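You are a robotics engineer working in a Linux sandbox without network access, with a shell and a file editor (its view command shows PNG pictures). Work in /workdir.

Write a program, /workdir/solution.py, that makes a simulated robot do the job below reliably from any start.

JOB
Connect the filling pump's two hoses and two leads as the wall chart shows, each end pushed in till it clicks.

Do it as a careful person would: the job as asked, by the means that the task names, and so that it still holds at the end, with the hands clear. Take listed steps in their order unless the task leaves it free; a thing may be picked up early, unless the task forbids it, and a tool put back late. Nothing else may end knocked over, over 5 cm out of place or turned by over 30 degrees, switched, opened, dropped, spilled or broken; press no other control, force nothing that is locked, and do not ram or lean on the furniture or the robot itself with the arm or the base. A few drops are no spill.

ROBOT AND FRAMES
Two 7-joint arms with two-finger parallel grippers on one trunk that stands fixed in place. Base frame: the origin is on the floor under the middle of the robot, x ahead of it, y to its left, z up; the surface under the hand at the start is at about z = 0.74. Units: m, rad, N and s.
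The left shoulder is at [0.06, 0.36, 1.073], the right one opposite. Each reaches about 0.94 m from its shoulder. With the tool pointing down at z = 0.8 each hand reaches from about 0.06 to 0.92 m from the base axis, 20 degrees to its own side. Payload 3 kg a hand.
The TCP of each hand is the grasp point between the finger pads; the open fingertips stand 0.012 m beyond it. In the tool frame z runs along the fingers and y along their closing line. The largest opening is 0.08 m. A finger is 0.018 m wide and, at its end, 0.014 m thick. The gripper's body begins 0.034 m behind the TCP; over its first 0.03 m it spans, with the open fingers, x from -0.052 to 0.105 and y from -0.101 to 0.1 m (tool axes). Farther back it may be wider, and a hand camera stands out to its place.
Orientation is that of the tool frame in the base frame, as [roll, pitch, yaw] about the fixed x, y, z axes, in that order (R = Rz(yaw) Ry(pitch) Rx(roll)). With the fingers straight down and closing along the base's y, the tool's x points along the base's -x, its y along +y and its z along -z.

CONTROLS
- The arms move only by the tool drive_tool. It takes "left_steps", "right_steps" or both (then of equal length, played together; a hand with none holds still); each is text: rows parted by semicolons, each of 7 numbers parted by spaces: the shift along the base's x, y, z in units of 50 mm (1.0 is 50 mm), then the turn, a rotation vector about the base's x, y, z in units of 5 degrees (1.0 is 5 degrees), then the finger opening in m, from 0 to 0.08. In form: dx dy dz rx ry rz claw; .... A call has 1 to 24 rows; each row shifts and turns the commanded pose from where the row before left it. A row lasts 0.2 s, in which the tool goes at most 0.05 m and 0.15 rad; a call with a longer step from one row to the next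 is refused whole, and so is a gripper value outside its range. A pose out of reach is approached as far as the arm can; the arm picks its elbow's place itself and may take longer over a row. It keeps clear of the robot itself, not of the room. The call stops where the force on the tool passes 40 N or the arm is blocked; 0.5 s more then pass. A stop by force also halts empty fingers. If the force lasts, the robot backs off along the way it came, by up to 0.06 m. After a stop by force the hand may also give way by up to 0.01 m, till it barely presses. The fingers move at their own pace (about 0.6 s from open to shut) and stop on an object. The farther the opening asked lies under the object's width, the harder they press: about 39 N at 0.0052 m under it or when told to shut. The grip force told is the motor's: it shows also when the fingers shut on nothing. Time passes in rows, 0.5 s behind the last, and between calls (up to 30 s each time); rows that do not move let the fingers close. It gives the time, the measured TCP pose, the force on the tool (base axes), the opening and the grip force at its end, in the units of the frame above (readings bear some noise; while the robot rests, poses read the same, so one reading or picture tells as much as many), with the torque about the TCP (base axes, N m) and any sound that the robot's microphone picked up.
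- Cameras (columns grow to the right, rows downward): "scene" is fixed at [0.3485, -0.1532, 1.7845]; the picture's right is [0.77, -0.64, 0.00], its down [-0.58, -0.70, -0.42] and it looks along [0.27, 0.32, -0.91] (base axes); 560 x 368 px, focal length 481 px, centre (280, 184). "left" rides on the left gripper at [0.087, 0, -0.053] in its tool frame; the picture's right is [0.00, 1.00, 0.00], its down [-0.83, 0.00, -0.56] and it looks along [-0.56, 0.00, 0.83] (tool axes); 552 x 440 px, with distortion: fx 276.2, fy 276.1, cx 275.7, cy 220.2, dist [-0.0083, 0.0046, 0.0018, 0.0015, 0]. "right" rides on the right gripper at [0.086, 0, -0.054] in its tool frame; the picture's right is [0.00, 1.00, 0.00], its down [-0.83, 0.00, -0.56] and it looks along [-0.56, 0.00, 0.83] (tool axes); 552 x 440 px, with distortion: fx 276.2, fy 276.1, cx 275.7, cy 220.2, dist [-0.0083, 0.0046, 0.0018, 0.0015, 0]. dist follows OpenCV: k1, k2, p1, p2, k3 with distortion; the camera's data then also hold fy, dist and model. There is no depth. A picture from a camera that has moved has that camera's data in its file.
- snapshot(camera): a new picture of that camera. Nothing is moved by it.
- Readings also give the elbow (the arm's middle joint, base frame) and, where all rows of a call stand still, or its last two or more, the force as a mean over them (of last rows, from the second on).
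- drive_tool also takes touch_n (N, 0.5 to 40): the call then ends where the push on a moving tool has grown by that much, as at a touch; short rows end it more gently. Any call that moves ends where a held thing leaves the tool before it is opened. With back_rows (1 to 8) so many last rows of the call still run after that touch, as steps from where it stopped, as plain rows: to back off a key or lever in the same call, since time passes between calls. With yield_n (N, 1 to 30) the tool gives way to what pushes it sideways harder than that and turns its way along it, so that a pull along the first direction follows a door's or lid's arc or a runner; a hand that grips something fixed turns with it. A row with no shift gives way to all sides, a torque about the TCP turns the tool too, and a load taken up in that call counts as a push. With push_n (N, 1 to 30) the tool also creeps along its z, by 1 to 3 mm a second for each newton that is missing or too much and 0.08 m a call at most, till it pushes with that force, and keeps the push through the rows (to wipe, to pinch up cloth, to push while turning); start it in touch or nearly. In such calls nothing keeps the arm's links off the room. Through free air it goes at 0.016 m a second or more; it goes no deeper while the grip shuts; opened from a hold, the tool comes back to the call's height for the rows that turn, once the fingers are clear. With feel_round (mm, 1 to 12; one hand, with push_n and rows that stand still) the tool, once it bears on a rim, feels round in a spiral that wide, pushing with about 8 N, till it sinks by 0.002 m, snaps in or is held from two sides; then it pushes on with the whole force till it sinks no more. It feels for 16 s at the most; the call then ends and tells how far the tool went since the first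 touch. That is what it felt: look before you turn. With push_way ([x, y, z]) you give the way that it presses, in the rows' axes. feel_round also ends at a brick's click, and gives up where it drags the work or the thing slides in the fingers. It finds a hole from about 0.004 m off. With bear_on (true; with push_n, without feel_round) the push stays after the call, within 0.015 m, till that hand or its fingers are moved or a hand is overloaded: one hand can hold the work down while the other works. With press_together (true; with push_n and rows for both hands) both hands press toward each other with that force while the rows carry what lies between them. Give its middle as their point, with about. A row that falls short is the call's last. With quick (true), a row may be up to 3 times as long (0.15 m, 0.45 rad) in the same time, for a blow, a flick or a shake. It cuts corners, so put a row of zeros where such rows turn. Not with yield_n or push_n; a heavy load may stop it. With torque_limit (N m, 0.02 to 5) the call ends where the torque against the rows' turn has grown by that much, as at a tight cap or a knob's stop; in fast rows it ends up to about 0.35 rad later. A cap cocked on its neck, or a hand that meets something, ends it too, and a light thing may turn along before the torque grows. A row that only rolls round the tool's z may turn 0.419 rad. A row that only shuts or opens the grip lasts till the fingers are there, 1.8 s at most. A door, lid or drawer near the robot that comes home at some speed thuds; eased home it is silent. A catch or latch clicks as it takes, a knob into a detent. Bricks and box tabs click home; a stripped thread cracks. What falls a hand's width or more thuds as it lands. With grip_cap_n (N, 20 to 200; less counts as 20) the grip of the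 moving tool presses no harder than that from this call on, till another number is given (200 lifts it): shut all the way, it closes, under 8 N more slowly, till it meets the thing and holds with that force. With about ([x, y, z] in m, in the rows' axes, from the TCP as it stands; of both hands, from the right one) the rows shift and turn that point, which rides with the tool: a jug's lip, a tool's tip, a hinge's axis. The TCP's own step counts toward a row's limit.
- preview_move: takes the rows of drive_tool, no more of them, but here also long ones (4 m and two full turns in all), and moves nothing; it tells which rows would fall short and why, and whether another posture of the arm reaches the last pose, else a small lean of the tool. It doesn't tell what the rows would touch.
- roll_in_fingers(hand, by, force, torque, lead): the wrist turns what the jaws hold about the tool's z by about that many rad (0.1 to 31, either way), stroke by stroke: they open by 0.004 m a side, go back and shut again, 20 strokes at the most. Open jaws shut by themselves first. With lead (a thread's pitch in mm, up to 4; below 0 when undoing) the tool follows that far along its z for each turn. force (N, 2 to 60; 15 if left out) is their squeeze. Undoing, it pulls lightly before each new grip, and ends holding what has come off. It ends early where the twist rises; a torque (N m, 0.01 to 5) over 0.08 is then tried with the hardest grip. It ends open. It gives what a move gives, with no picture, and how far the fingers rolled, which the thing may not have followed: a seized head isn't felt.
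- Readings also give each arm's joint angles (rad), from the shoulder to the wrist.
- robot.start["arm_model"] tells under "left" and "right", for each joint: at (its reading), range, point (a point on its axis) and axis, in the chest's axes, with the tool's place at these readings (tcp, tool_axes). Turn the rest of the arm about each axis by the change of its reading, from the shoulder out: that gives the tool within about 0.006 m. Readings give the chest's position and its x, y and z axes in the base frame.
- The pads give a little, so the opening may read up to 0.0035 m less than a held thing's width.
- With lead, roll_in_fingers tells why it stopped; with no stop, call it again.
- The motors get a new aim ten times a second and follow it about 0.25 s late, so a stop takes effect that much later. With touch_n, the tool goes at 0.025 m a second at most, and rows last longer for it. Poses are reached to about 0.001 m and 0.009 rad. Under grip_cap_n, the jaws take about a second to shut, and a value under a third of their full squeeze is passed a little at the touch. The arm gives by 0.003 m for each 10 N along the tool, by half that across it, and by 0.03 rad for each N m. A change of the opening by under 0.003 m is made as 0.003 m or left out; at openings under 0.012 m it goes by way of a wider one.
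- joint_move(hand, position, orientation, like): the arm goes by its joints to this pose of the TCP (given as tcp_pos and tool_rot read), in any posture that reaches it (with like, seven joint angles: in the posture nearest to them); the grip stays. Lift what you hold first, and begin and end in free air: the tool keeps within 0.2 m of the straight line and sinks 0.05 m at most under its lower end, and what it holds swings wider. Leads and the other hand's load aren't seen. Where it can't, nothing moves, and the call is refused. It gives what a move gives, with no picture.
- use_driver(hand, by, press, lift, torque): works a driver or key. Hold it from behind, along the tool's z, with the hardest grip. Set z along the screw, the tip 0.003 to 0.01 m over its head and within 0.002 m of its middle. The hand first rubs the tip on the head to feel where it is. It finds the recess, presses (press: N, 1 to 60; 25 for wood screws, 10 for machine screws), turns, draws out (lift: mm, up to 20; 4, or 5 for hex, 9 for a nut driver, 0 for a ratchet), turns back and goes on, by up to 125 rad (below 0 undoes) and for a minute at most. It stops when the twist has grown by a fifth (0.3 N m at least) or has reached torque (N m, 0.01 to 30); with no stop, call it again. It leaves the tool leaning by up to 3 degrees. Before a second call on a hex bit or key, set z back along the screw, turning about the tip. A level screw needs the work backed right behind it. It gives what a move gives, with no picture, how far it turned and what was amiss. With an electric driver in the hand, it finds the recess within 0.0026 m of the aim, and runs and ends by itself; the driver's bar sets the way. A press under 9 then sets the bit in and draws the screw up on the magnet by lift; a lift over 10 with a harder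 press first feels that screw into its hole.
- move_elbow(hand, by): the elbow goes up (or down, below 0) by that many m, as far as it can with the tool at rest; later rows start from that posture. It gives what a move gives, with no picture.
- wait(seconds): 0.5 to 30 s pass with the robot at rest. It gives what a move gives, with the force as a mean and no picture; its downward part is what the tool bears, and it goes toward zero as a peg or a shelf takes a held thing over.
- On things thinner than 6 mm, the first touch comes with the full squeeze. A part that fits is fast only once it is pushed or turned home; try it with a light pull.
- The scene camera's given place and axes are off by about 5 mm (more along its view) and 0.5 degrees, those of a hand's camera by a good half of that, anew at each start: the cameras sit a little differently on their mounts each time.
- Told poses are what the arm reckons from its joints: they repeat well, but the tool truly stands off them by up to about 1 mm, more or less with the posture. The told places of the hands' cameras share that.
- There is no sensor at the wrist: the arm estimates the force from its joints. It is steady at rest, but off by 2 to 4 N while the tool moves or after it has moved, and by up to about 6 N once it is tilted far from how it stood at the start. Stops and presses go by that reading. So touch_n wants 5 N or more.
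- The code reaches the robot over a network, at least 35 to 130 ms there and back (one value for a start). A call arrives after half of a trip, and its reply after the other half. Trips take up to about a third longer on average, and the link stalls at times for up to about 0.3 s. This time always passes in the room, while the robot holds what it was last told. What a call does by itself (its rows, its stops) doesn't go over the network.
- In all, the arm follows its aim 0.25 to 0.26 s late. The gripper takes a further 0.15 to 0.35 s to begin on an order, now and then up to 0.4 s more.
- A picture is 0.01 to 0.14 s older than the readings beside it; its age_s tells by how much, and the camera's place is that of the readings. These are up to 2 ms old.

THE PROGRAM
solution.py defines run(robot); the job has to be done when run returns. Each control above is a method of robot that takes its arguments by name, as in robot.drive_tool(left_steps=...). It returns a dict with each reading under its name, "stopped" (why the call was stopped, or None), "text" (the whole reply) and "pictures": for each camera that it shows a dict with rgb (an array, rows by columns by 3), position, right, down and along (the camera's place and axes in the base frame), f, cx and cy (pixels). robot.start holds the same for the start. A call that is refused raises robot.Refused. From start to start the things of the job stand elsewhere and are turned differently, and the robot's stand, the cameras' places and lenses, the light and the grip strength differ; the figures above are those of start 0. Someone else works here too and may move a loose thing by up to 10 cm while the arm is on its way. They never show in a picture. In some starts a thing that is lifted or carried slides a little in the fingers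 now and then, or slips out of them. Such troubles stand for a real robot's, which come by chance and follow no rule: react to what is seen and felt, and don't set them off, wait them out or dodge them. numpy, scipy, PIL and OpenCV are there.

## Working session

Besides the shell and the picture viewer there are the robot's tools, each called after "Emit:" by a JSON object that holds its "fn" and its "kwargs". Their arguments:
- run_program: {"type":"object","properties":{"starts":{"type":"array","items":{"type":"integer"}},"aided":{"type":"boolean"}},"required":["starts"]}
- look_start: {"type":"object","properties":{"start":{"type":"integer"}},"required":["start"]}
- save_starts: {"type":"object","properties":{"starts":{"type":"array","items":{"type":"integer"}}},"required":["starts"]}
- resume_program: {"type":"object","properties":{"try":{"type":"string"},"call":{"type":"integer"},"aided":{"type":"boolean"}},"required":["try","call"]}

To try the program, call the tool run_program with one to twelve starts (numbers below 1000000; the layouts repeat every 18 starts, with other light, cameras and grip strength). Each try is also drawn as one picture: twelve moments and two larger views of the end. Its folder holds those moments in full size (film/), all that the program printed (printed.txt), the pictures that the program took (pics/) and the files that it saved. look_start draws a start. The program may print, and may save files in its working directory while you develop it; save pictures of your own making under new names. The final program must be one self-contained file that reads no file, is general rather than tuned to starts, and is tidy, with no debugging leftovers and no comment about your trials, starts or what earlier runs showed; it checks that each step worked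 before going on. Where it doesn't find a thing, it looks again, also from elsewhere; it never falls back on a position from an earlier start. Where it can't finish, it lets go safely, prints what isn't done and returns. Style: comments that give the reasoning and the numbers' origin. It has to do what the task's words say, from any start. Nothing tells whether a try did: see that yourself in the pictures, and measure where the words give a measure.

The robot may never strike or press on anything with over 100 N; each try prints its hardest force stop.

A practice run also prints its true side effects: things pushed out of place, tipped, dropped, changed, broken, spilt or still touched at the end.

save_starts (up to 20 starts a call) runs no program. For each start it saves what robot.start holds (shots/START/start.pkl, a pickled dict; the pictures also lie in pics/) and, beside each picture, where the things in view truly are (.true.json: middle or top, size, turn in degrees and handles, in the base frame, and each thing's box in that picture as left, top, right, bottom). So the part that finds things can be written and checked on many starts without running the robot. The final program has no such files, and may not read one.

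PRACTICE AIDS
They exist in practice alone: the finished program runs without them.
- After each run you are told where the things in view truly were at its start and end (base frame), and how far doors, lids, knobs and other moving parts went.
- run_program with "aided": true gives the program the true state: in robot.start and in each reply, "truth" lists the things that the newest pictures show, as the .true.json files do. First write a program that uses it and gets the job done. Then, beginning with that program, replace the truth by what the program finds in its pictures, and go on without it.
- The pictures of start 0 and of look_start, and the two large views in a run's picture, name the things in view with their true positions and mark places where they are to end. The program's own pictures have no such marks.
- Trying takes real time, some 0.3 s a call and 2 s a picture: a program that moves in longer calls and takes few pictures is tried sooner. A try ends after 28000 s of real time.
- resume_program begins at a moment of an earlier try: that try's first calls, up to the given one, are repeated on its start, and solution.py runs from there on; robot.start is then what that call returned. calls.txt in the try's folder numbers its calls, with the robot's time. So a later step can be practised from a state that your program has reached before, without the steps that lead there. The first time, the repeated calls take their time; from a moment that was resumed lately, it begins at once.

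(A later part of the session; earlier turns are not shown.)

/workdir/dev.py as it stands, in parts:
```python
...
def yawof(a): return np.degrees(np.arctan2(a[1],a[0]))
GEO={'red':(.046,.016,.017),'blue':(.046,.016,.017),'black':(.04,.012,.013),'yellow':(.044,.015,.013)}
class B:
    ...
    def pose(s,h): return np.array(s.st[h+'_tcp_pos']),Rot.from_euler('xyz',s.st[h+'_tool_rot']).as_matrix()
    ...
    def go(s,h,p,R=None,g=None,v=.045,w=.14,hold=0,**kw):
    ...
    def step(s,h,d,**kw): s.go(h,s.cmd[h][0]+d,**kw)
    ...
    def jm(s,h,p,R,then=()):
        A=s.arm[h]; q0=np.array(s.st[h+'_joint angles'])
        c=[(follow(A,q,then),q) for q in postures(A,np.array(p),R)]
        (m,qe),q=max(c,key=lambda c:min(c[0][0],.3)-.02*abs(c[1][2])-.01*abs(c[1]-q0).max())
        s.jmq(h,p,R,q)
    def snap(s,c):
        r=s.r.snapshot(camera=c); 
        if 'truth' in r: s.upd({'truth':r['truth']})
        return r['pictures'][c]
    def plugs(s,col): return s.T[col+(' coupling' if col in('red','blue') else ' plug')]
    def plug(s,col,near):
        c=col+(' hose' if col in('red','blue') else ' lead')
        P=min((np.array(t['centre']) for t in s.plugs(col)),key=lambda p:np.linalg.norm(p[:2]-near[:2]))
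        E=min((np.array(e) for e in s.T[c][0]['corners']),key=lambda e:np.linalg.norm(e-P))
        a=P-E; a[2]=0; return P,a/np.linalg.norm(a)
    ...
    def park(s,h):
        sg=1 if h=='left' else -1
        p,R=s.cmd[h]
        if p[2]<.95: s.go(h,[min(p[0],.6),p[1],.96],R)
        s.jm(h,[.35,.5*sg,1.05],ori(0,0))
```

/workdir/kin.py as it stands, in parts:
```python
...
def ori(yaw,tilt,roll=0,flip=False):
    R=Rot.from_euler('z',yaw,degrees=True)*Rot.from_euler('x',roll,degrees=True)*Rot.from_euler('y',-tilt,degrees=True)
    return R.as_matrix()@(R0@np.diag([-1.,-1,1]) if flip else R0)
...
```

```bash
cd /workdir; grep -v "^\[" runs/007_start16/printed.txt | cut -c1-170 | head -56; grep "^\[{" runs/007_start16/printed.txt | cut -c1-400
```

```text
jm r 88.6 [ 0.5    -0.1501  0.9995] e [ 0.  -0.1 -0.5] [ 0.  -0.2  0.1] F [-1.1, -1.6, 2.0] gap 0.0296 
===== yellow
go r 96.0 [ 0.5564 -0.2409  0.755 ] e [-0.3  0.5  4.5] [0. 0. 0.] F [-1.9, 0.6, 2.7] gap 0.0296 ["stopped in row 9 (right hand): the force on the tool changed by as much 
go r 96.7 [ 0.5562 -0.2413  0.7559] e [-0.2 -0.4 -0.1] [ 0.   0.  -0.1] F [-2.6, 0.4, 1.6] gap 0.0296 
go r 98.5 [ 0.5562 -0.2413  0.7559] e [-0.2 -0.4 -0.1] [ 0.   0.  -0.1] F [-2.8, 0.2, 1.9] gap 0.012 
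(0, 0) pre [-18.5  -0.9   0.1] [-26.  -1.   0.] 90 post [ 1.9 -0.9 -0. ] [-2.1, -0.4, 0.6] STOP
(1, 0) pre [-19.9   1.    0.8] [-27.   1.   1.] 90 post [2.2 0.2 0.1] [-3.0, 0.2, 1.5] STOP
(-1, 0) pre [-20.1   0.1   0.4] [-27.   0.   0.] 90 post [ 2.3  0.4 -0. ] [-3.9, 0.6, 2.1] STOP
(0, 1) pre [-20.   -0.3   1.7] [-27.   0.   1.] 90 post [ 4.1 -0.2  0.4] [-7.1, 1.6, 2.1] 
(0, -1) pre [-20.4  -1.1  -0.8] [-28.  -1.  -1.] 90 post [ 1.6 -0.8 -0.6] [-3.9, -0.1, 2.1] STOP
(2, 0) pre [-20.4   1.7   0.2] [-28.   2.   0.] 90 post [0.4 2.2 0.3] [-2.6, -0.4, 1.0] STOP
(-2, 0) pre [-20.   -2.5   0.1] [-27.  -2.   0.] 90 post [ 1.8 -1.5 -0.4] [-3.7, -1.0, 2.2] STOP
(0, 2) pre [-19.6  -0.6   2. ] [-27.  -1.   2.] 90 post [ 1.4 -0.6  1.2] [-2.5, -0.8, 0.5] STOP
(0, -2) pre [-19.5  -0.2  -1.6] [-27.   0.  -2.] 90 post [ 0.5  0.1 -1.2] [-3.1, -0.7, 1.1] STOP
(3, 0) pre [-19.7   2.6   0.2] [-27.   3.   0.] 90 post [0.5 3.3 0.1] [-4.4, -0.6, 0.5] STOP
(-3, 0) pre [-20.5  -3.5   0.2] [-27.  -3.   0.] 90 post [ 0.5 -3.6 -0. ] [-2.9, -0.1, 2.9] STOP
(0, 3) pre [-19.9   0.3   3.5] [-27.   0.   3.] 90 post [0.3 0.4 3.1] [-4.2, -1.2, 0.5] STOP
(0, -3) pre [-19.7  -0.5  -3.1] [-27.   0.  -3.] 90 post [ 0.3 -0.5 -3.7] [-4.0, -0.8, 1.3] STOP
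go r 160.9 [ 0.6961 -0.0776  0.7994] e [-4.9 -0.6 -0. ] [ 0.  -0.   0.2] F [-15.8, -3.0, 1.7] gap 0.012 ['heard: snap']
go r 162.8 [ 0.6901 -0.0771  0.7996] e [-0.9 -0.1  0.2] [ 0.1 -0.1  0.1] F [-2.3, -0.9, -1.0] gap 0.012 
go r 164.6 [ 0.6801 -0.0765  0.7994] e [-0.9  0.5 -0. ] [ 0.2 -0.   0.2] F [-1.5, 0.2, -1.5] gap 0.012 
go r 166.5 [ 0.6712 -0.0769  0.7993] e [ 0.2  0.1 -0.1] [ 0.1 -0.1  0.1] F [-0.1, -0.7, -2.2] gap 0.012 
go r 168.4 [ 0.6708 -0.0768  0.7997] e [-0.2  0.2  0.3] [ 0.1 -0.1  0.1] F [-2.2, 0.2, 1.4] gap 0.025 
===== red
go r 182.2 [ 0.4926 -0.2543  0.755 ] e [-0.1 -0.3  4.5] [-0.2  0.1  0.1] F [-2.3, 0.6, 3.2] gap 0.0298 ["stopped in row 9 (right hand): the force on the tool changed by a
go r 183.0 [ 0.4927 -0.254   0.756 ] e [0.1 0.3 0. ] [ 0.1 -0.  -0. ] F [-2.0, 0.2, 1.4] gap 0.03 
go r 184.8 [ 0.4926 -0.2541  0.756 ] e [0.  0.2 0. ] [ 0.1 -0.  -0. ] F [-2.3, 0.1, 1.4] gap 0.0156 
(0, 0) pre [-21.4   0.9  -0.8] [-28.   1.  -1.] 91 post [ 2.4  0.  -0.6] [-4.1, -1.5, 0.7] STOP
(1, 0) pre [-20.8   2.2  -0.3] [-28.   2.   0.] 91 post [-0.1  2.4 -0.8] [-2.2, -0.1, 0.8] STOP
(-1, 0) pre [-20.7  -0.1   0.6] [-28.  -1.   1.] 91 post [ 1.6 -1.3  0.5] [-3.1, 0.0, 0.5] STOP
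(0, 1) pre [-21.2   0.2   1.3] [-28.   0.   1.] 91 post [ 2.4 -0.2  0.1] [-3.1, -1.0, -1.8] STOP
(0, -1) pre [-21.5   0.7   0.2] [-28.   0.   0.] 91 post [ 2.9 -0.4 -0.4] [-4.1, -1.0, 2.8] STOP
(2, 0) pre [-20.8   2.3   0.3] [-28.   2.   0.] 91 post [0.  2.7 0.1] [-2.5, -0.3, 2.2] STOP
(-2, 0) pre [-20.6  -1.9   0.6] [-28.  -2.   1.] 91 post [ 2.9 -0.8 -0.2] [-4.6, 0.7, 0.6] STOP
(0, 2) pre [-20.7  -0.6   2.8] [-28.   0.   3.] 91 post [-0.3 -2.1  2.3] [-2.4, 0.3, 1.3] STOP
(0, -2) pre [-20.9   0.9  -1.1] [-28.   1.  -1.] 91 post [ 0.   0.7 -2.1] [-2.3, -0.7, 1.1] STOP
(3, 0) pre [-21.    3.4   0.3] [-28.   4.   0.] 91 post [-0.1  3.1  0.1] [-2.9, -0.1, 1.1] STOP
(-3, 0) pre [-20.7  -3.    0.7] [-28.  -3.   1.] 91 post [-0.1 -3.6 -0.2] [-4.6, -0.3, 1.3] STOP
(0, 3) pre [-21.    0.3   3.3] [-28.   1.   3.] 91 post [-0.1  0.7  3.2] [-3.1, 0.0, 1.2] STOP
(0, -3) pre [-20.7  -0.2  -2.5] [-28.   0.  -2.] 91 post [ 0.1 -0.3 -3.1] [-4.1, -1.4, 0.8] STOP
go r 247.2 [ 0.697  -0.2197  0.7973] e [-4.  -0.7 -0.2] [-0.   0.5 -0.2] F [-13.6, -4.0, 2.3] gap 0.0156 ['heard: snap']
go r 249.1 [ 0.6917 -0.219   0.7976] e [0.7 0.  0.1] [ 0.1  0.1 -0. ] F [2.2, 0.1, -1.1] gap 0.0156 
go r 250.9 [ 0.6816 -0.2186  0.7977] e [0.6 0.4 0.2] [ 0.1 -0.  -0. ] F [0.5, 0.6, -0.8] gap 0.0156 
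go r 252.8 [ 0.672  -0.2189  0.7979] e [1.  0.1 0.4] [ 0.1 -0.1 -0. ] F [2.2, -0.5, 2.3] gap 0.0156 
go r 254.7 [ 0.6706 -0.2186  0.7978] e [-0.4  0.4  0.3] [ 0.1 -0.1 -0. ] F [-1.9, -0.8, 0.7] gap 0.0246 
===== black
go l 273.2 [0.5702 0.1209 0.7583] e [0.5 0.6 7.8] [ 0.1 -0.2  0.1] F [-0.5, -1.2, 1.0] gap 0.03 ["stopped in row 9 (left hand): the force on the tool changed by as much a
go l 274.0 [0.5702 0.121  0.7585] e [ 0.   0.1 -0.8] [ 0.   0.1 -0.1] F [-0.3, -1.7, -0.1] gap 0.03 
go l 275.8 [0.5699 0.1212 0.7589] e [-0.3  0.3 -0.4] [ 0.   0.1 -0.1] F [-0.5, -1.8, -0.1] gap 0.0116 
(0, 0) pre [-17.6   0.9  -0.5] [-24.   1.   0.] 92 post [-0.7  0.2 -1.5] [-3.3, -2.0, -2.9] STOP
(1, 0) pre [-16.9   0.1  -0.8] [-23.   1.   0.] 92 post [0.3 0.8 0.1] [-2.9, -3.6, -2.8] STOP
(-1, 0) pre [-16.7  -0.7  -0. ] [-23.  -1.   0.] 90 post [ 0.  -0.2  0.4] [-2.3, -2.1, -1.3] STOP
(0, 1) pre [-17.1  -0.7   0.8] [-23.   0.   1.] 90 post [-0.4 -0.7  0.7] [-5.0, -0.7, -2.3] STOP
(0, -1) pre [-16.4  -0.7  -0.9] [-23.   0.  -1.] 89 post [ 0.9 -0.1 -0.4] [-2.9, 0.5, -3.1] STOP
(2, 0) pre [-17.    1.8  -0.2] [-24.   2.   0.] 91 post [ 1.7  1.2 -0.4] [0.2, -2.2, -2.2] STOP
(-2, 0) pre [-17.6  -0.8  -0. ] [-24.  -1.   0.] 91 post [-0.8 -0.5  0.1] [-4.4, 1.3, -1.4] STOP
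[{'name': 'yellow plug', 'centre': [0.638, 0.149, 0.746], 'size': [0.013, 0.013, 0.044], 'yaw': 128.0, 'tilt': 90, 'foot_top_z': [0.74, 0.753]}, {'name': 'yellow plug', 'centre': [0.714, -0.078, 0.79], 'size': [0.013, 0.013, 0.044], 'yaw': 163.0, 'tilt': 90, 'foot_top_z': [0.784, 0.796]}]
[{'name': 'red coupling', 'centre': [0.505, 0.225, 0.748], 'size': [0.017, 0.017, 0.046], 'yaw': -178.0, 'tilt': 90, 'foot_top_z': [0.74, 0.757]}, {'name': 'red coupling', 'centre': [0.715, -0.219, 0.79], 'size': [0.017, 0.017, 0.046], 'yaw': 24.0, 'tilt': 91, 'foot_top_z': [0.781, 0.798]}]
[{'name': 'black plug', 'centre': [0.696, 0.499, 0.747], 'size': [0.013, 0.013, 0.04], 'yaw': 105.0, 'tilt': 90, 'foot_top_z': [0.74, 0.753]}, {'name': 'black plug', 'centre': [0.712, 0.312, 0.79], 'size': [0.013, 0.013, 0.04], 'yaw': 48.0, 'tilt': 91, 'foot_top_z': [0.783, 0.797]}]
```

```bash
cd /workdir; cat > solution.py <<'E'
import sys; sys.path.insert(0,'/workdir')
from dev import *
def run(robot):
    b=B(robot); b.v=False; OUT=sys.stdout; sys.stdout=open(os.devnull,'w')
    def pr(*a): print(*a,file=OUT)
    def state(): return {k:[t['centre'][:2] for t in v] for k,v in b.T.items() if any(w in k for w in ('plug','coupl','unit','can','box','stand','pump'))}
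    b.park('right'); b.jm('left',[.45,.35,1.1],ori(0,0)); b.snap('left'); b.jm('left',[.45,-.05,1.1],ori(0,0)); b.snap('left')
    S0={}
    h='left'
    P,a=b.plug('blue',np.array([.5,-.2])); col='blue'
    L,pin,d=GEO[col]
    R=ori(yawof(a),30); G=P+a*(L/2-pin-.025); G[2]=.7558
    R2=ori(0,30); H=np.array([.6,-.0,.81])
    b.jm(h,G+.1*Z,R,[(G,R),(G+.07*Z,R),(H,R2)]); b.snap(h); P2,_=b.plug(col,P); pr('moved',P2-P); G+=P2-P
    b.go(h,G+.03*Z,R,g=.03); b.snap(h); P3,_=b.plug(col,P); pr('moved',P3-P2)
    b.go(h,G,R,v=.01); b.step(h,0*Z,g=0,hold=3)
    def inh():
        b.snap(h); p,Rm=b.pose(h); t=min(b.plugs(col),key=lambda t:np.linalg.norm(t['centre']-p))
        Ry=Rm@ori(0,30).T
        pr(b.st['time'],np.round(Ry.T@(t['centre']-p)*1e3).astype(int),t['tilt'],b.st[h+'_finger_gap'],b.st[h+'_gripper_force'],end=' | ')
    inh(); b.go(h,G+.07*Z,R,v=.02); inh()
    for i in range(3):
        b.go(h,H,R2,v=.02,w=.1); inh()
        b.go(h,H+.1*Y+.03*Z,R2,v=.02,w=.1); inh()
    b.go(h,H-.05*Z,R2,v=.02);b.step(h,0*Z,g=.03,hold=2); b.step(h,.1*Z)
    pr()
E
```

```text
(no output)
```

Emit:
{"fn": "run_program", "kwargs": {"starts": [1,2,3,4,5,8,9,10,11,13,14,15], "aided": true}}

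```text
start 1: the program crashed; ended at 18 s after 12 calls; force stops 0; side effects: suction hose b is still touched; picture: runs/008_start1/film.png
truly, at the start (base frame, m): blue hose middle [0.457, 0.138, 0.744]; blue coupling middle [0.448, 0.421, 0.748], turned -161.0 degrees; blue coupling middle [0.468, -0.145, 0.748], turned -119.0 degrees; red hose middle [0.576, 0.187, 0.744]; red coupling middle [0.631, 0.465, 0.748], turned -150.0 degrees; red coupling middle [0.521, -0.091, 0.748], turned -36.0 degrees; black lead middle [0.61, 0.149, 0.744]; black plug middle [0.631, 0.336, 0.746], turned 67.0 degrees; black plug middle [0.594, -0.04, 0.746], turned 170.0 degrees; yellow lead middle [0.617, 0.056, 0.744]; yellow plug middle [0.62, 0.247, 0.746], turned -15.0 degrees; yellow plug middle [0.605, -0.134, 0.746], turned 166.0 degrees; white supply can middle [0.751, 0.427, 0.838], turned -90.0 degrees; power unit middle [0.776, 0.31, 0.785], turned -90.0 degrees; yellow switch box middle [0.745, -0.097, 0.787], turned -105.0 degrees; filling pump middle [0.776, 0.105, 0.817], turned -90.0 degrees
truly, at the end (base frame, m): blue hose middle [0.458, 0.138, 0.744]; blue coupling middle [0.448, 0.421, 0.748], turned -154.0 degrees; blue coupling middle [0.468, -0.145, 0.749], turned -85.0 degrees; red hose middle [0.576, 0.187, 0.744]; red coupling middle [0.631, 0.465, 0.748], turned -150.0 degrees; red coupling middle [0.521, -0.091, 0.748], turned -36.0 degrees; black lead middle [0.61, 0.149, 0.744]; black plug middle [0.631, 0.336, 0.746], turned 67.0 degrees; black plug middle [0.594, -0.04, 0.746], turned 170.0 degrees; yellow lead middle [0.617, 0.056, 0.744]; yellow plug middle [0.62, 0.247, 0.746], turned -15.0 degrees; yellow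 plug middle [0.605, -0.134, 0.746], turned 166.0 degrees; yellow switch box middle [0.745, -0.097, 0.787], turned -105.0 degrees; nozzle stand middle [0.731, -0.23, 0.853], turned -90.0 degrees; yellow cloth middle [0.529, -0.498, 0.758], its own corners [[0.487, -0.56, 0.743], [0.463, -0.434, 0.764], [0.56, -0.522, 0.782], [0.589, -0.623, 0.742]], 27% lying open; tester spray middle [0.376, -0.702, 0.779], turned -90.0 degrees
moved [0. 0. 0.]
moved [0. 0. 0.]
Traceback (most recent call last):
  File "solution.py", line 21, in run
    inh(); b.go(h,G+.07*Z,R,v=.02); inh()
    ~~~^^
  File "solution.py", line 20, in inh
    pr(b.st['time'],np.round(Ry.T@(t['centre']-p)*1e3).astype(int),t['tilt'],b.st[h+'_finger_gap'],b.st[h+'_gripper_force'],end=' | ')
    ~~^^^^^^^^^^^^^^^^^^^^^^^^^^^^^^^^^^^^^^^^^^^^^^^^^^^^^^^^^^^^^^^^^^^^^^^^^^^^^^^^^^^^^^^^^^^^^^^^^^^^^^^^^^^^^^^^^^^^^^^^^^^^^^^^
TypeError: run.<locals>.pr() got an unexpected keyword argument 'end'

start 2: the program crashed; ended at 18 s after 12 calls; force stops 1, the hardest at 43 N; side effects: pump switch is still touched; picture: runs/008_start2/film.png
truly, at the start (base frame, m): blue hose middle [0.553, 0.194, 0.744]; blue coupling middle [0.508, 0.472, 0.748], turned -147.0 degrees; blue coupling middle [0.593, -0.086, 0.748], turned 96.0 degrees; red hose middle [0.56, 0.04, 0.745]; red coupling middle [0.63, 0.314, 0.748], turned 85.0 degrees; red coupling middle [0.505, -0.238, 0.748], turned -19.0 degrees; black lead middle [0.589, 0.215, 0.745]; black plug middle [0.614, 0.403, 0.746], turned -13.0 degrees; black plug middle [0.538, 0.035, 0.748], turned 68.0 degrees; yellow lead middle [0.583, -0.017, 0.745]; yellow plug middle [0.517, 0.162, 0.747], turned 118.0 degrees; yellow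 plug middle [0.631, -0.203, 0.746], turned 20.0 degrees; nozzle stand middle [0.756, -0.217, 0.853], turned -91.0 degrees; yellow switch box middle [0.721, -0.09, 0.787], turned -103.0 degrees; light switch rocker middle [0.833, 0.2, 1.243], turned to 7.0 degrees (shut -7.0, open 7.0); filling pump middle [0.776, 0.105, 0.817], turned -90.0 degrees
truly, at the end (base frame, m): blue hose middle [0.553, 0.194, 0.744]; blue coupling middle [0.508, 0.472, 0.748], turned -147.0 degrees; blue coupling middle [0.593, -0.086, 0.748], turned 96.0 degrees; red hose middle [0.56, 0.04, 0.745]; red coupling middle [0.63, 0.314, 0.748], turned 85.0 degrees; red coupling middle [0.505, -0.238, 0.748], turned -19.0 degrees; black lead middle [0.589, 0.215, 0.745]; black plug middle [0.614, 0.403, 0.746], turned -13.0 degrees; black plug middle [0.538, 0.035, 0.748], turned 68.0 degrees; yellow lead middle [0.583, -0.017, 0.745]; yellow plug middle [0.517, 0.162, 0.747], turned 118.0 degrees; yellow plug middle [0.631, -0.203, 0.746], turned 20.0 degrees; yellow switch box middle [0.724, -0.091, 0.787], turned -104.0 degrees; nozzle stand middle [0.756, -0.217, 0.853], turned -91.0 degrees; filling pump middle [0.776, 0.105, 0.817], turned -90.0 degrees; yellow cloth middle [0.529, -0.498, 0.758], its own corners [[0.488, -0.56, 0.743], [0.463, -0.434, 0.764], [0.56, -0.522, 0.782], [0.589, -0.623, 0.742]], 27% lying open
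truly, parts that move: light switch rocker turns from -7 (shut) to 7 (open) degrees: 7 at the start, 7 to 7 on the way, 7 at the end
moved [0. 0. 0.]
moved [0. 0. 0.]
Traceback (most recent call last):
  File "solution.py", line 21, in run
    inh(); b.go(h,G+.07*Z,R,v=.02); inh()
    ~~~^^
  File "solution.py", line 20, in inh
    pr(b.st['time'],np.round(Ry.T@(t['centre']-p)*1e3).astype(int),t['tilt'],b.st[h+'_finger_gap'],b.st[h+'_gripper_force'],end=' | ')
    ~~^^^^^^^^^^^^^^^^^^^^^^^^^^^^^^^^^^^^^^^^^^^^^^^^^^^^^^^^^^^^^^^^^^^^^^^^^^^^^^^^^^^^^^^^^^^^^^^^^^^^^^^^^^^^^^^^^^^^^^^^^^^^^^^^
TypeError: run.<locals>.pr() got an unexpected keyword argument 'end'

start 3: the program crashed; ended at 18 s after 12 calls; force stops 0; side effects: suction hose b is still touched; picture: runs/008_start3/film.png
truly, at the start (base frame, m): blue hose middle [0.556, 0.192, 0.744]; blue coupling middle [0.56, 0.474, 0.748], turned -153.0 degrees; blue coupling middle [0.563, -0.091, 0.748], turned -129.0 degrees; red hose middle [0.589, 0.061, 0.744]; red coupling middle [0.583, 0.344, 0.748], turned -150.0 degrees; red coupling middle [0.594, -0.222, 0.748], turned -15.0 degrees; black lead middle [0.526, 0.187, 0.743]; black plug middle [0.525, 0.377, 0.746], turned 56.0 degrees; black plug middle [0.502, 0.001, 0.746], turned 129.0 degrees; yellow lead middle [0.675, 0.002, 0.743]; yellow plug middle [0.687, 0.193, 0.746], turned 30.0 degrees; yellow plug middle [0.663, -0.19, 0.746], turned 66.0 degrees; nozzle stand middle [0.799, -0.178, 0.853], turned -101.0 degrees; yellow switch box middle [0.826, -0.05, 0.787], turned -90.0 degrees; light switch rocker middle [0.884, 0.25, 1.243], turned to 7.0 degrees (shut -7.0, open 7.0); filling pump middle [0.806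, 0.15, 0.817], turned -89.0 degrees
truly, at the end (base frame, m): blue hose middle [0.556, 0.192, 0.744]; blue coupling middle [0.56, 0.474, 0.748], turned -154.0 degrees; blue coupling middle [0.563, -0.091, 0.749], turned -87.0 degrees; red hose middle [0.589, 0.061, 0.744]; red coupling middle [0.583, 0.344, 0.748], turned -147.0 degrees; red coupling middle [0.594, -0.222, 0.748], turned -18.0 degrees; black lead middle [0.526, 0.187, 0.743]; black plug middle [0.525, 0.377, 0.746], turned 56.0 degrees; black plug middle [0.502, 0.001, 0.746], turned 129.0 degrees; yellow lead middle [0.675, 0.002, 0.743]; yellow plug middle [0.687, 0.193, 0.746], turned 30.0 degrees; yellow plug middle [0.663, -0.19, 0.746], turned 66.0 degrees; nozzle stand middle [0.799, -0.178, 0.853], turned -101.0 degrees; yellow switch box middle [0.826, -0.05, 0.787], turned -90.0 degrees; tester spray middle [0.426, -0.652, 0.779], turned -90.0 degrees; filling pump middle [0.806, 0.15, 0.817], turned -89.0 degrees
truly, parts that move: light switch rocker turns from -7 (shut) to 7 (open) degrees: 7 at the start, 7 to 7 on the way, 7 at the end
moved [0. 0. 0.]
moved [0. 0. 0.]
Traceback (most recent call last):
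  File "solution.py", line 21, in run
    inh(); b.go(h,G+.07*Z,R,v=.02); inh()
    ~~~^^
  File "solution.py", line 20, in inh
    pr(b.st['time'],np.round(Ry.T@(t['centre']-p)*1e3).astype(int),t['tilt'],b.st[h+'_finger_gap'],b.st[h+'_gripper_force'],end=' | ')
    ~~^^^^^^^^^^^^^^^^^^^^^^^^^^^^^^^^^^^^^^^^^^^^^^^^^^^^^^^^^^^^^^^^^^^^^^^^^^^^^^^^^^^^^^^^^^^^^^^^^^^^^^^^^^^^^^^^^^^^^^^^^^^^^^^^
TypeError: run.<locals>.pr() got an unexpected keyword argument 'end'

start 4: the program crashed; ended at 17 s after 12 calls; force stops 0; side effects: suction hose b is still touched; picture: runs/008_start4/film.png
truly, at the start (base frame, m): blue hose middle [0.51, 0.173, 0.745]; blue coupling middle [0.538, 0.454, 0.748], turned 90.0 degrees; blue coupling middle [0.486, -0.109, 0.748], turned -35.0 degrees; red hose middle [0.607, 0.013, 0.744]; red coupling middle [0.654, 0.292, 0.748], turned -150.0 degrees; red coupling middle [0.561, -0.267, 0.748], turned -53.0 degrees; black lead middle [0.536, 0.266, 0.743]; black plug middle [0.494, 0.451, 0.746], turned 35.0 degrees; black plug middle [0.592, 0.085, 0.746], turned 49.0 degrees; yellow lead middle [0.568, 0.067, 0.744]; yellow plug middle [0.517, 0.253, 0.746], turned 16.0 degrees; yellow plug middle [0.61, -0.119, 0.747], turned 100.0 degrees; white supply can middle [0.739, 0.438, 0.838], turned -94.0 degrees; yellow switch box middle [0.776, -0.1, 0.787], turned -90.0 degrees; nozzle stand middle [0.762, -0.231, 0.853], turned -85.0 degrees; power unit middle [0.745, 0.303, 0.785], turned -77.0 degrees
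truly, at the end (base frame, m): blue hose middle [0.51, 0.172, 0.745]; blue coupling middle [0.538, 0.454, 0.748], turned 93.0 degrees; blue coupling middle [0.486, -0.109, 0.749], turned -112.0 degrees; red hose middle [0.607, 0.013, 0.744]; red coupling middle [0.654, 0.292, 0.748], turned -150.0 degrees; red coupling middle [0.561, -0.267, 0.748], turned -53.0 degrees; black lead middle [0.536, 0.266, 0.743]; black plug middle [0.494, 0.451, 0.746], turned 35.0 degrees; black plug middle [0.592, 0.085, 0.746], turned 49.0 degrees; yellow lead middle [0.568, 0.067, 0.744]; yellow plug middle [0.517, 0.253, 0.746], turned 15.0 degrees; yellow plug middle [0.61, -0.119, 0.747], turned 100.0 degrees; yellow switch box middle [0.776, -0.1, 0.787], turned -90.0 degrees; nozzle stand middle [0.762, -0.231, 0.853], turned -85.0 degrees; filling pump middle [0.752, 0.097, 0.817], turned -92.0 degrees; yellow cloth middle [0.529, -0.498, 0.758], its own corners [[0.488, -0.56, 0.743], [0.463, -0.434, 0.764], [0.56, -0.522, 0.782], [0.589, -0.623, 0.742]], 27% lying open
moved [0. 0. 0.]
moved [0. 0. 0.]
Traceback (most recent call last):
  File "solution.py", line 21, in run
    inh(); b.go(h,G+.07*Z,R,v=.02); inh()
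    ~~~^^
  File "solution.py", line 20, in inh
    pr(b.st['time'],np.round(Ry.T@(t['centre']-p)*1e3).astype(int),t['tilt'],b.st[h+'_finger_gap'],b.st[h+'_gripper_force'],end=' | ')
    ~~^^^^^^^^^^^^^^^^^^^^^^^^^^^^^^^^^^^^^^^^^^^^^^^^^^^^^^^^^^^^^^^^^^^^^^^^^^^^^^^^^^^^^^^^^^^^^^^^^^^^^^^^^^^^^^^^^^^^^^^^^^^^^^^^
TypeError: run.<locals>.pr() got an unexpected keyword argument 'end'

start 5: the program crashed; ended at 18 s after 12 calls; force stops 0; side effects: suction hose b is still touched; picture: runs/008_start5/film.png
truly, at the start (base frame, m): blue hose middle [0.442, 0.111, 0.744]; blue coupling middle [0.43, 0.394, 0.748], turned -160.0 degrees; blue coupling middle [0.453, -0.172, 0.748], turned -118.0 degrees; red hose middle [0.553, 0.039, 0.744]; red coupling middle [0.523, 0.32, 0.748], turned -151.0 degrees; red coupling middle [0.584, -0.243, 0.748], turned -9.0 degrees; black lead middle [0.569, 0.245, 0.743]; black plug middle [0.55, 0.433, 0.746], turned 44.0 degrees; black plug middle [0.615, 0.061, 0.746], turned 40.0 degrees; yellow lead middle [0.581, -0.004, 0.743]; yellow plug middle [0.548, 0.185, 0.746], turned 52.0 degrees; yellow plug middle [0.621, -0.191, 0.746], turned 87.0 degrees; nozzle stand middle [0.742, -0.227, 0.853], turned -82.0 degrees; yellow switch box middle [0.751, -0.08, 0.787], turned -92.0 degrees; power unit middle [0.738, 0.308, 0.785], turned -95.0 degrees; filling pump middle [0.776, 0.105, 0.817], turned -90.0 degrees
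truly, at the end (base frame, m): blue hose middle [0.442, 0.111, 0.744]; blue coupling middle [0.43, 0.394, 0.748], turned -151.0 degrees; blue coupling middle [0.452, -0.172, 0.749], turned -38.0 degrees; red hose middle [0.553, 0.039, 0.744]; red coupling middle [0.584, -0.243, 0.748], turned -9.0 degrees; yellow lead middle [0.581, -0.004, 0.743]; yellow plug middle [0.621, -0.191, 0.746], turned 87.0 degrees; nozzle stand middle [0.742, -0.227, 0.853], turned -82.0 degrees; yellow switch box middle [0.751, -0.08, 0.787], turned -92.0 degrees; yellow cloth middle [0.529, -0.498, 0.758], its own corners [[0.488, -0.56, 0.743], [0.463, -0.434, 0.764], [0.56, -0.522, 0.782], [0.589, -0.623, 0.742]], 27% lying open; tester spray middle [0.376, -0.702, 0.779], turned -90.0 degrees; white tester jar middle [0.496, -0.732, 0.766], turned -90.0 degrees; filling pump middle [0.776, 0.105, 0.817], turned -90.0 degrees
moved [0. 0. 0.]
moved [0. 0. 0.]
Traceback (most recent call last):
  File "solution.py", line 21, in run
    inh(); b.go(h,G+.07*Z,R,v=.02); inh()
    ~~~^^
  File "solution.py", line 20, in inh
    pr(b.st['time'],np.round(Ry.T@(t['centre']-p)*1e3).astype(int),t['tilt'],b.st[h+'_finger_gap'],b.st[h+'_gripper_force'],end=' | ')
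    ~~^^^^^^^^^^^^^^^^^^^^^^^^^^^^^^^^^^^^^^^^^^^^^^^^^^^^^^^^^^^^^^^^^^^^^^^^^^^^^^^^^^^^^^^^^^^^^^^^^^^^^^^^^^^^^^^^^^^^^^^^^^^^^^^^
TypeError: run.<locals>.pr() got an unexpected keyword argument 'end'

start 8: the program crashed; ended at 18 s after 12 calls; force stops 0; side effects: suction hose b is still touched; picture: runs/008_start8/film.png
truly, at the start (base frame, m): blue hose middle [0.49, 0.197, 0.744]; blue coupling middle [0.548, 0.473, 0.748], turned -163.0 degrees; blue coupling middle [0.456, -0.084, 0.748], turned -111.0 degrees; red hose middle [0.535, 0.172, 0.746]; red coupling middle [0.434, 0.431, 0.749], turned -146.0 degrees; red coupling middle [0.563, -0.107, 0.749], turned 1.0 degrees; black lead middle [0.567, 0.23, 0.743]; black plug middle [0.571, 0.42, 0.746], turned 23.0 degrees; black plug middle [0.579, 0.041, 0.746], turned -133.0 degrees; yellow lead middle [0.607, -0.02, 0.743]; yellow plug middle [0.599, 0.172, 0.746], turned 33.0 degrees; yellow plug middle [0.616, -0.211, 0.746], turned 63.0 degrees; yellow switch box middle [0.738, -0.095, 0.787], turned -85.0 degrees; nozzle stand middle [0.774, -0.224, 0.853], turned -90.0 degrees; filling pump middle [0.776, 0.105, 0.817], turned -90.0 degrees; white supply can middle [0.764, 0.427, 0.838], turned -90.0 degrees
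truly, at the end (base frame, m): blue hose middle [0.491, 0.196, 0.744]; blue coupling middle [0.456, -0.084, 0.749], turned -78.0 degrees; red hose middle [0.535, 0.172, 0.746]; red coupling middle [0.434, 0.431, 0.749], turned -146.0 degrees; red coupling middle [0.563, -0.107, 0.749], turned 1.0 degrees; yellow lead middle [0.607, -0.02, 0.743]; yellow plug middle [0.616, -0.211, 0.746], turned 63.0 degrees; yellow switch box middle [0.738, -0.095, 0.787], turned -85.0 degrees; yellow cloth middle [0.529, -0.498, 0.758], its own corners [[0.487, -0.56, 0.743], [0.463, -0.434, 0.764], [0.56, -0.522, 0.782], [0.589, -0.623, 0.742]], 27% lying open; tester spray middle [0.376, -0.702, 0.779], turned -90.0 degrees; nozzle stand middle [0.774, -0.224, 0.853], turned -90.0 degrees; filling pump middle [0.776, 0.105, 0.817], turned -90.0 degrees; white tester jar middle [0.496, -0.732, 0.766], turned -90.0 degrees
moved [0. 0. 0.]
moved [0. 0. 0.]
Traceback (most recent call last):
  File "solution.py", line 21, in run
    inh(); b.go(h,G+.07*Z,R,v=.02); inh()
    ~~~^^
  File "solution.py", line 20, in inh
    pr(b.st['time'],np.round(Ry.T@(t['centre']-p)*1e3).astype(int),t['tilt'],b.st[h+'_finger_gap'],b.st[h+'_gripper_force'],end=' | ')
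    ~~^^^^^^^^^^^^^^^^^^^^^^^^^^^^^^^^^^^^^^^^^^^^^^^^^^^^^^^^^^^^^^^^^^^^^^^^^^^^^^^^^^^^^^^^^^^^^^^^^^^^^^^^^^^^^^^^^^^^^^^^^^^^^^^^
TypeError: run.<locals>.pr() got an unexpected keyword argument 'end'

start 9: the program crashed; ended at 18 s after 12 calls; force stops 0; side effects: suction hose b is still touched; picture: runs/008_start9/film.png
truly, at the start (base frame, m): blue hose middle [0.455, 0.113, 0.744]; blue coupling middle [0.466, 0.396, 0.748], turned -165.0 degrees; blue coupling middle [0.444, -0.17, 0.748], turned -123.0 degrees; red hose middle [0.499, 0.13, 0.744]; red coupling middle [0.501, 0.413, 0.748], turned -151.0 degrees; red coupling middle [0.497, -0.153, 0.748], turned -17.0 degrees; black lead middle [0.617, 0.214, 0.743]; black plug middle [0.572, 0.398, 0.746], turned 49.0 degrees; black plug middle [0.662, 0.03, 0.746], turned 49.0 degrees; yellow lead middle [0.58, 0.036, 0.744]; yellow plug middle [0.62, 0.223, 0.751], turned -146.0 degrees; yellow plug middle [0.542, -0.153, 0.746], turned 20.0 degrees; yellow switch box middle [0.739, -0.083, 0.787], turned -92.0 degrees; nozzle stand middle [0.76, -0.233, 0.853], turned -93.0 degrees; power unit middle [0.713, 0.294, 0.785], turned -88.0 degrees; white supply can middle [0.749, 0.435, 0.838], turned -93.0 degrees
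truly, at the end (base frame, m): blue hose middle [0.455, 0.113, 0.744]; blue coupling middle [0.466, 0.396, 0.748], turned -162.0 degrees; blue coupling middle [0.445, -0.17, 0.749], turned 23.0 degrees; red hose middle [0.499, 0.13, 0.744]; red coupling middle [0.501, 0.413, 0.748], turned -151.0 degrees; red coupling middle [0.497, -0.153, 0.748], turned -17.0 degrees; black plug middle [0.662, 0.03, 0.746], turned 49.0 degrees; yellow lead middle [0.58, 0.036, 0.744]; yellow plug middle [0.542, -0.153, 0.746], turned 20.0 degrees; yellow switch box middle [0.739, -0.083, 0.787], turned -92.0 degrees; nozzle stand middle [0.76, -0.233, 0.853], turned -93.0 degrees; yellow cloth middle [0.529, -0.498, 0.758], its own corners [[0.488, -0.56, 0.743], [0.463, -0.434, 0.764], [0.56, -0.522, 0.782], [0.589, -0.623, 0.742]], 27% lying open; tester spray middle [0.376, -0.702, 0.779], turned -90.0 degrees; white tester jar middle [0.496, -0.732, 0.766], turned -90.0 degrees; filling pump middle [0.776, 0.105, 0.817], turned -90.0 degrees
moved [0. 0. 0.]
moved [0. 0. 0.]
Traceback (most recent call last):
  File "solution.py", line 21, in run
    inh(); b.go(h,G+.07*Z,R,v=.02); inh()
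    ~~~^^
  File "solution.py", line 20, in inh
    pr(b.st['time'],np.round(Ry.T@(t['centre']-p)*1e3).astype(int),t['tilt'],b.st[h+'_finger_gap'],b.st[h+'_gripper_force'],end=' | ')
    ~~^^^^^^^^^^^^^^^^^^^^^^^^^^^^^^^^^^^^^^^^^^^^^^^^^^^^^^^^^^^^^^^^^^^^^^^^^^^^^^^^^^^^^^^^^^^^^^^^^^^^^^^^^^^^^^^^^^^^^^^^^^^^^^^^
TypeError: run.<locals>.pr() got an unexpected keyword argument 'end'

start 10: the program crashed; ended at 19 s after 12 calls; force stops 0; side effects: suction hose b is still touched; picture: runs/008_start10/film.png
truly, at the start (base frame, m): blue hose middle [0.469, 0.27, 0.744]; blue coupling middle [0.468, 0.553, 0.748], turned -162.0 degrees; blue coupling middle [0.47, -0.013, 0.748], turned -121.0 degrees; red hose middle [0.577, 0.219, 0.745]; red coupling middle [0.61, 0.5, 0.748], turned 94.0 degrees; red coupling middle [0.539, -0.062, 0.748], turned -16.0 degrees; black lead middle [0.593, 0.344, 0.743]; black plug middle [0.525, 0.521, 0.746], turned 58.0 degrees; black plug middle [0.66, 0.167, 0.746], turned -110.0 degrees; yellow lead middle [0.633, 0.069, 0.743]; yellow plug middle [0.644, 0.26, 0.747], turned 73.0 degrees; yellow plug middle [0.636, -0.122, 0.746], turned 94.0 degrees; light switch rocker middle [0.834, 0.3, 1.243], turned to 7.0 degrees (shut -7.0, open 7.0)
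truly, at the end (base frame, m): blue hose middle [0.469, 0.27, 0.744]; blue coupling middle [0.469, -0.013, 0.749], turned -111.0 degrees; red hose middle [0.577, 0.219, 0.745]; red coupling middle [0.539, -0.062, 0.748], turned -16.0 degrees; black plug middle [0.66, 0.167, 0.746], turned -110.0 degrees; yellow lead middle [0.633, 0.069, 0.743]; yellow plug middle [0.636, -0.122, 0.746], turned 94.0 degrees; yellow switch box middle [0.743, 0.001, 0.787], turned -105.0 degrees; nozzle stand middle [0.721, -0.129, 0.853], turned -88.0 degrees; tester spray middle [0.376, -0.602, 0.779], turned -90.0 degrees; white tester jar middle [0.496, -0.632, 0.766], turned -90.0 degrees; yellow cloth middle [0.529, -0.398, 0.758], its own corners [[0.487, -0.46, 0.743], [0.463, -0.334, 0.764], [0.56, -0.422, 0.782], [0.589, -0.523, 0.742]], 27% lying open; filling pump middle [0.776, 0.205, 0.817], turned -90.0 degrees
truly, parts that move: light switch rocker turns from -7 (shut) to 7 (open) degrees: 7 at the start, 7 to 7 on the way, 7 at the end
moved [0. 0. 0.]
moved [0. 0. 0.]
Traceback (most recent call last):
  File "solution.py", line 21, in run
    inh(); b.go(h,G+.07*Z,R,v=.02); inh()
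    ~~~^^
  File "solution.py", line 20, in inh
    pr(b.st['time'],np.round(Ry.T@(t['centre']-p)*1e3).astype(int),t['tilt'],b.st[h+'_finger_gap'],b.st[h+'_gripper_force'],end=' | ')
    ~~^^^^^^^^^^^^^^^^^^^^^^^^^^^^^^^^^^^^^^^^^^^^^^^^^^^^^^^^^^^^^^^^^^^^^^^^^^^^^^^^^^^^^^^^^^^^^^^^^^^^^^^^^^^^^^^^^^^^^^^^^^^^^^^^
TypeError: run.<locals>.pr() got an unexpected keyword argument 'end'

start 11: the program crashed; ended at 19 s after 12 calls; force stops 0; side effects: suction hose b is still touched; picture: runs/008_start11/film.png
truly, at the start (base frame, m): blue hose middle [0.456, 0.162, 0.744]; blue coupling middle [0.443, 0.445, 0.748], turned -160.0 degrees; blue coupling middle [0.469, -0.12, 0.748], turned -118.0 degrees; red hose middle [0.531, 0.097, 0.744]; red coupling middle [0.501, 0.378, 0.748], turned -144.0 degrees; red coupling middle [0.561, -0.185, 0.748], turned -11.0 degrees; black lead middle [0.631, 0.171, 0.744]; black plug middle [0.597, 0.355, 0.746], turned 156.0 degrees; black plug middle [0.658, -0.014, 0.746], turned 171.0 degrees; yellow lead middle [0.615, 0.144, 0.743]; yellow plug middle [0.661, 0.33, 0.746], turned 13.0 degrees; yellow plug middle [0.567, -0.042, 0.746], turned 22.0 degrees; light switch rocker middle [0.833, 0.25, 1.243], turned to 7.0 degrees (shut -7.0, open 7.0); white supply can middle [0.772, 0.485, 0.838], turned -89.0 degrees; power unit middle [0.776, 0.36, 0.785], turned -90.0 degrees; filling pump middle [0.776, 0.155, 0.817], turned -90.0 degrees
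truly, at the end (base frame, m): blue hose middle [0.456, 0.162, 0.744]; blue coupling middle [0.47, -0.12, 0.749], turned -69.0 degrees; red hose middle [0.531, 0.097, 0.744]; red coupling middle [0.561, -0.185, 0.748], turned -11.0 degrees; black lead middle [0.631, 0.171, 0.744]; black plug middle [0.597, 0.355, 0.746], turned 156.0 degrees; black plug middle [0.658, -0.014, 0.746], turned 171.0 degrees; yellow lead middle [0.615, 0.144, 0.743]; yellow plug middle [0.661, 0.33, 0.746], turned 13.0 degrees; yellow plug middle [0.567, -0.042, 0.746], turned 22.0 degrees; yellow switch box middle [0.749, -0.041, 0.787], turned -94.0 degrees; nozzle stand middle [0.759, -0.179, 0.853], turned -95.0 degrees; tester spray middle [0.376, -0.652, 0.779], turned -90.0 degrees; yellow cloth middle [0.529, -0.448, 0.758], its own corners [[0.488, -0.51, 0.743], [0.463, -0.384, 0.764], [0.56, -0.472, 0.782], [0.589, -0.573, 0.742]], 27% lying open; white tester jar middle [0.496, -0.682, 0.766], turned -90.0 degrees; filling pump middle [0.776, 0.155, 0.817], turned -90.0 degrees
truly, parts that move: light switch rocker turns from -7 (shut) to 7 (open) degrees: 7 at the start, 7 to 7 on the way, 7 at the end
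moved [0. 0. 0.]
moved [0. 0. 0.]
Traceback (most recent call last):
  File "solution.py", line 21, in run
    inh(); b.go(h,G+.07*Z,R,v=.02); inh()
    ~~~^^
  File "solution.py", line 20, in inh
    pr(b.st['time'],np.round(Ry.T@(t['centre']-p)*1e3).astype(int),t['tilt'],b.st[h+'_finger_gap'],b.st[h+'_gripper_force'],end=' | ')
    ~~^^^^^^^^^^^^^^^^^^^^^^^^^^^^^^^^^^^^^^^^^^^^^^^^^^^^^^^^^^^^^^^^^^^^^^^^^^^^^^^^^^^^^^^^^^^^^^^^^^^^^^^^^^^^^^^^^^^^^^^^^^^^^^^^
TypeError: run.<locals>.pr() got an unexpected keyword argument 'end'

start 13: the program crashed; ended at 20 s after 12 calls; force stops 0; side effects: suction hose b is still touched; delivery hose is still touched; picture: runs/008_start13/film.png
truly, at the start (base frame, m): blue hose middle [0.453, 0.173, 0.744]; blue coupling middle [0.432, 0.455, 0.748], turned -158.0 degrees; blue coupling middle [0.474, -0.109, 0.748], turned -116.0 degrees; red hose middle [0.503, 0.11, 0.744]; red coupling middle [0.525, 0.392, 0.748], turned 31.0 degrees; red coupling middle [0.491, -0.173, 0.748], turned -60.0 degrees; black lead middle [0.527, 0.267, 0.743]; black plug middle [0.511, 0.456, 0.746], turned -151.0 degrees; black plug middle [0.544, 0.078, 0.746], turned 20.0 degrees; yellow lead middle [0.599, 0.005, 0.743]; yellow plug middle [0.641, 0.193, 0.746], turned 21.0 degrees; yellow plug middle [0.557, -0.182, 0.746], turned 57.0 degrees; yellow switch box middle [0.755, -0.032, 0.787], turned -93.0 degrees; nozzle stand middle [0.757, -0.18, 0.853], turned -83.0 degrees; filling pump middle [0.776, 0.155, 0.817], turned -90.0 degrees
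truly, at the end (base frame, m): blue hose middle [0.453, 0.173, 0.744]; blue coupling middle [0.432, 0.456, 0.748], turned -154.0 degrees; blue coupling middle [0.475, -0.109, 0.749], turned -9.0 degrees; red hose middle [0.502, 0.11, 0.744]; red coupling middle [0.525, 0.392, 0.748], turned 33.0 degrees; red coupling middle [0.491, -0.173, 0.75], turned -84.0 degrees; black lead middle [0.527, 0.267, 0.743]; black plug middle [0.511, 0.456, 0.746], turned -147.0 degrees; yellow lead middle [0.599, 0.005, 0.743]; yellow plug middle [0.557, -0.182, 0.746], turned 57.0 degrees; yellow switch box middle [0.755, -0.032, 0.787], turned -93.0 degrees; nozzle stand middle [0.757, -0.18, 0.853], turned -83.0 degrees; tester spray middle [0.376, -0.652, 0.779], turned -90.0 degrees; yellow cloth middle [0.529, -0.448, 0.758], its own corners [[0.487, -0.51, 0.743], [0.463, -0.384, 0.764], [0.56, -0.472, 0.782], [0.589, -0.573, 0.742]], 27% lying open; white tester jar middle [0.496, -0.682, 0.766], turned -90.0 degrees; filling pump middle [0.776, 0.155, 0.817], turned -90.0 degrees
moved [0. 0. 0.]
moved [0. 0. 0.]
Traceback (most recent call last):
  File "solution.py", line 21, in run
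    inh(); b.go(h,G+.07*Z,R,v=.02); inh()
    ~~~^^
  File "solution.py", line 20, in inh
    pr(b.st['time'],np.round(Ry.T@(t['centre']-p)*1e3).astype(int),t['tilt'],b.st[h+'_finger_gap'],b.st[h+'_gripper_force'],end=' | ')
    ~~^^^^^^^^^^^^^^^^^^^^^^^^^^^^^^^^^^^^^^^^^^^^^^^^^^^^^^^^^^^^^^^^^^^^^^^^^^^^^^^^^^^^^^^^^^^^^^^^^^^^^^^^^^^^^^^^^^^^^^^^^^^^^^^^
TypeError: run.<locals>.pr() got an unexpected keyword argument 'end'

start 14: the program crashed; ended at 17 s after 12 calls; force stops 0; side effects: suction hose b is still touched; picture: runs/008_start14/film.png
truly, at the start (base frame, m): blue hose middle [0.513, 0.129, 0.744]; blue coupling middle [0.515, 0.412, 0.748], turned -78.0 degrees; blue coupling middle [0.489, -0.153, 0.748], turned -69.0 degrees; red hose middle [0.484, 0.151, 0.749]; red coupling middle [0.432, 0.429, 0.748], turned -175.0 degrees; red coupling middle [0.543, -0.126, 0.748], turned 12.0 degrees; black lead middle [0.63, 0.221, 0.743]; black plug middle [0.619, 0.41, 0.746], turned 47.0 degrees; black plug middle [0.641, 0.031, 0.746], turned 46.0 degrees; yellow lead middle [0.587, -0.004, 0.743]; yellow plug middle [0.591, 0.188, 0.746], turned 33.0 degrees; yellow plug middle [0.584, -0.196, 0.746], turned 69.0 degrees; nozzle stand middle [0.777, -0.222, 0.853], turned -90.0 degrees; yellow switch box middle [0.776, -0.1, 0.787], turned -90.0 degrees; filling pump middle [0.776, 0.105, 0.817], turned -90.0 degrees; white supply can middle [0.745, 0.443, 0.838], turned -95.0 degrees
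truly, at the end (base frame, m): blue hose middle [0.513, 0.129, 0.744]; blue coupling middle [0.515, 0.412, 0.748], turned -94.0 degrees; blue coupling middle [0.489, -0.153, 0.748], turned -78.0 degrees; red hose middle [0.484, 0.151, 0.749]; red coupling middle [0.432, 0.429, 0.748], turned -175.0 degrees; red coupling middle [0.543, -0.126, 0.748], turned 12.0 degrees; yellow lead middle [0.587, -0.004, 0.743]; yellow plug middle [0.584, -0.196, 0.746], turned 69.0 degrees; yellow switch box middle [0.776, -0.1, 0.787], turned -90.0 degrees; nozzle stand middle [0.777, -0.222, 0.853], turned -90.0 degrees; yellow cloth middle [0.529, -0.498, 0.758], its own corners [[0.488, -0.56, 0.743], [0.463, -0.434, 0.764], [0.56, -0.522, 0.782], [0.589, -0.623, 0.742]], 27% lying open; tester spray middle [0.376, -0.702, 0.779], turned -90.0 degrees; filling pump middle [0.776, 0.105, 0.817], turned -90.0 degrees; white tester jar middle [0.496, -0.732, 0.766], turned -90.0 degrees
moved [0. 0. 0.]
moved [0. 0. 0.]
Traceback (most recent call last):
  File "solution.py", line 21, in run
    inh(); b.go(h,G+.07*Z,R,v=.02); inh()
    ~~~^^
  File "solution.py", line 20, in inh
    pr(b.st['time'],np.round(Ry.T@(t['centre']-p)*1e3).astype(int),t['tilt'],b.st[h+'_finger_gap'],b.st[h+'_gripper_force'],end=' | ')
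    ~~^^^^^^^^^^^^^^^^^^^^^^^^^^^^^^^^^^^^^^^^^^^^^^^^^^^^^^^^^^^^^^^^^^^^^^^^^^^^^^^^^^^^^^^^^^^^^^^^^^^^^^^^^^^^^^^^^^^^^^^^^^^^^^^^
TypeError: run.<locals>.pr() got an unexpected keyword argument 'end'

start 15: the program crashed; ended at 19 s after 12 calls; force stops 0; side effects: suction hose b is still touched; picture: runs/008_start15/film.png
truly, at the start (base frame, m): blue hose middle [0.515, 0.204, 0.744]; blue coupling middle [0.552, 0.485, 0.748], turned -167.0 degrees; blue coupling middle [0.48, -0.076, 0.748], turned -121.0 degrees; red hose middle [0.587, 0.07, 0.744]; red coupling middle [0.576, 0.352, 0.748], turned -160.0 degrees; red coupling middle [0.622, -0.21, 0.748], turned -17.0 degrees; black lead middle [0.618, 0.289, 0.743]; black plug middle [0.645, 0.477, 0.746], turned 31.0 degrees; black plug middle [0.59, 0.101, 0.746], turned 28.0 degrees; yellow lead middle [0.692, 0.059, 0.743]; yellow plug middle [0.71, 0.25, 0.746], turned 28.0 degrees; yellow plug middle [0.673, -0.132, 0.746], turned 64.0 degrees; light switch rocker middle [0.884, 0.25, 1.243], turned to 7.0 degrees (shut -7.0, open 7.0)
truly, at the end (base frame, m): blue hose middle [0.515, 0.204, 0.744]; blue coupling middle [0.48, -0.077, 0.749], turned -27.0 degrees; red hose middle [0.587, 0.07, 0.744]; red coupling middle [0.622, -0.21, 0.748], turned -17.0 degrees; yellow lead middle [0.692, 0.059, 0.743]; yellow plug middle [0.71, 0.25, 0.746], turned 28.0 degrees; yellow plug middle [0.673, -0.132, 0.746], turned 64.0 degrees; nozzle stand middle [0.767, -0.174, 0.853], turned -80.0 degrees; tester spray middle [0.426, -0.652, 0.779], turned -90.0 degrees; yellow switch box middle [0.826, -0.05, 0.787], turned -90.0 degrees; yellow cloth middle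 [0.579, -0.448, 0.758], its own corners [[0.537, -0.51, 0.743], [0.513, -0.384, 0.764], [0.61, -0.472, 0.782], [0.639, -0.573, 0.742]], 27% lying open; white tester jar middle [0.546, -0.682, 0.766], turned -90.0 degrees; filling pump middle [0.826, 0.155, 0.817], turned -90.0 degrees
truly, parts that move: light switch rocker turns from -7 (shut) to 7 (open) degrees: 7 at the start, 7 to 7 on the way, 7 at the end
moved [0. 0. 0.]
moved [0. 0. 0.]
Traceback (most recent call last):
  File "solution.py", line 21, in run
    inh(); b.go(h,G+.07*Z,R,v=.02); inh()
    ~~~^^
  File "solution.py", line 20, in inh
    pr(b.st['time'],np.round(Ry.T@(t['centre']-p)*1e3).astype(int),t['tilt'],b.st[h+'_finger_gap'],b.st[h+'_gripper_force'],end=' | ')
    ~~^^^^^^^^^^^^^^^^^^^^^^^^^^^^^^^^^^^^^^^^^^^^^^^^^^^^^^^^^^^^^^^^^^^^^^^^^^^^^^^^^^^^^^^^^^^^^^^^^^^^^^^^^^^^^^^^^^^^^^^^^^^^^^^^
TypeError: run.<locals>.pr() got an unexpected keyword argument 'end'
```

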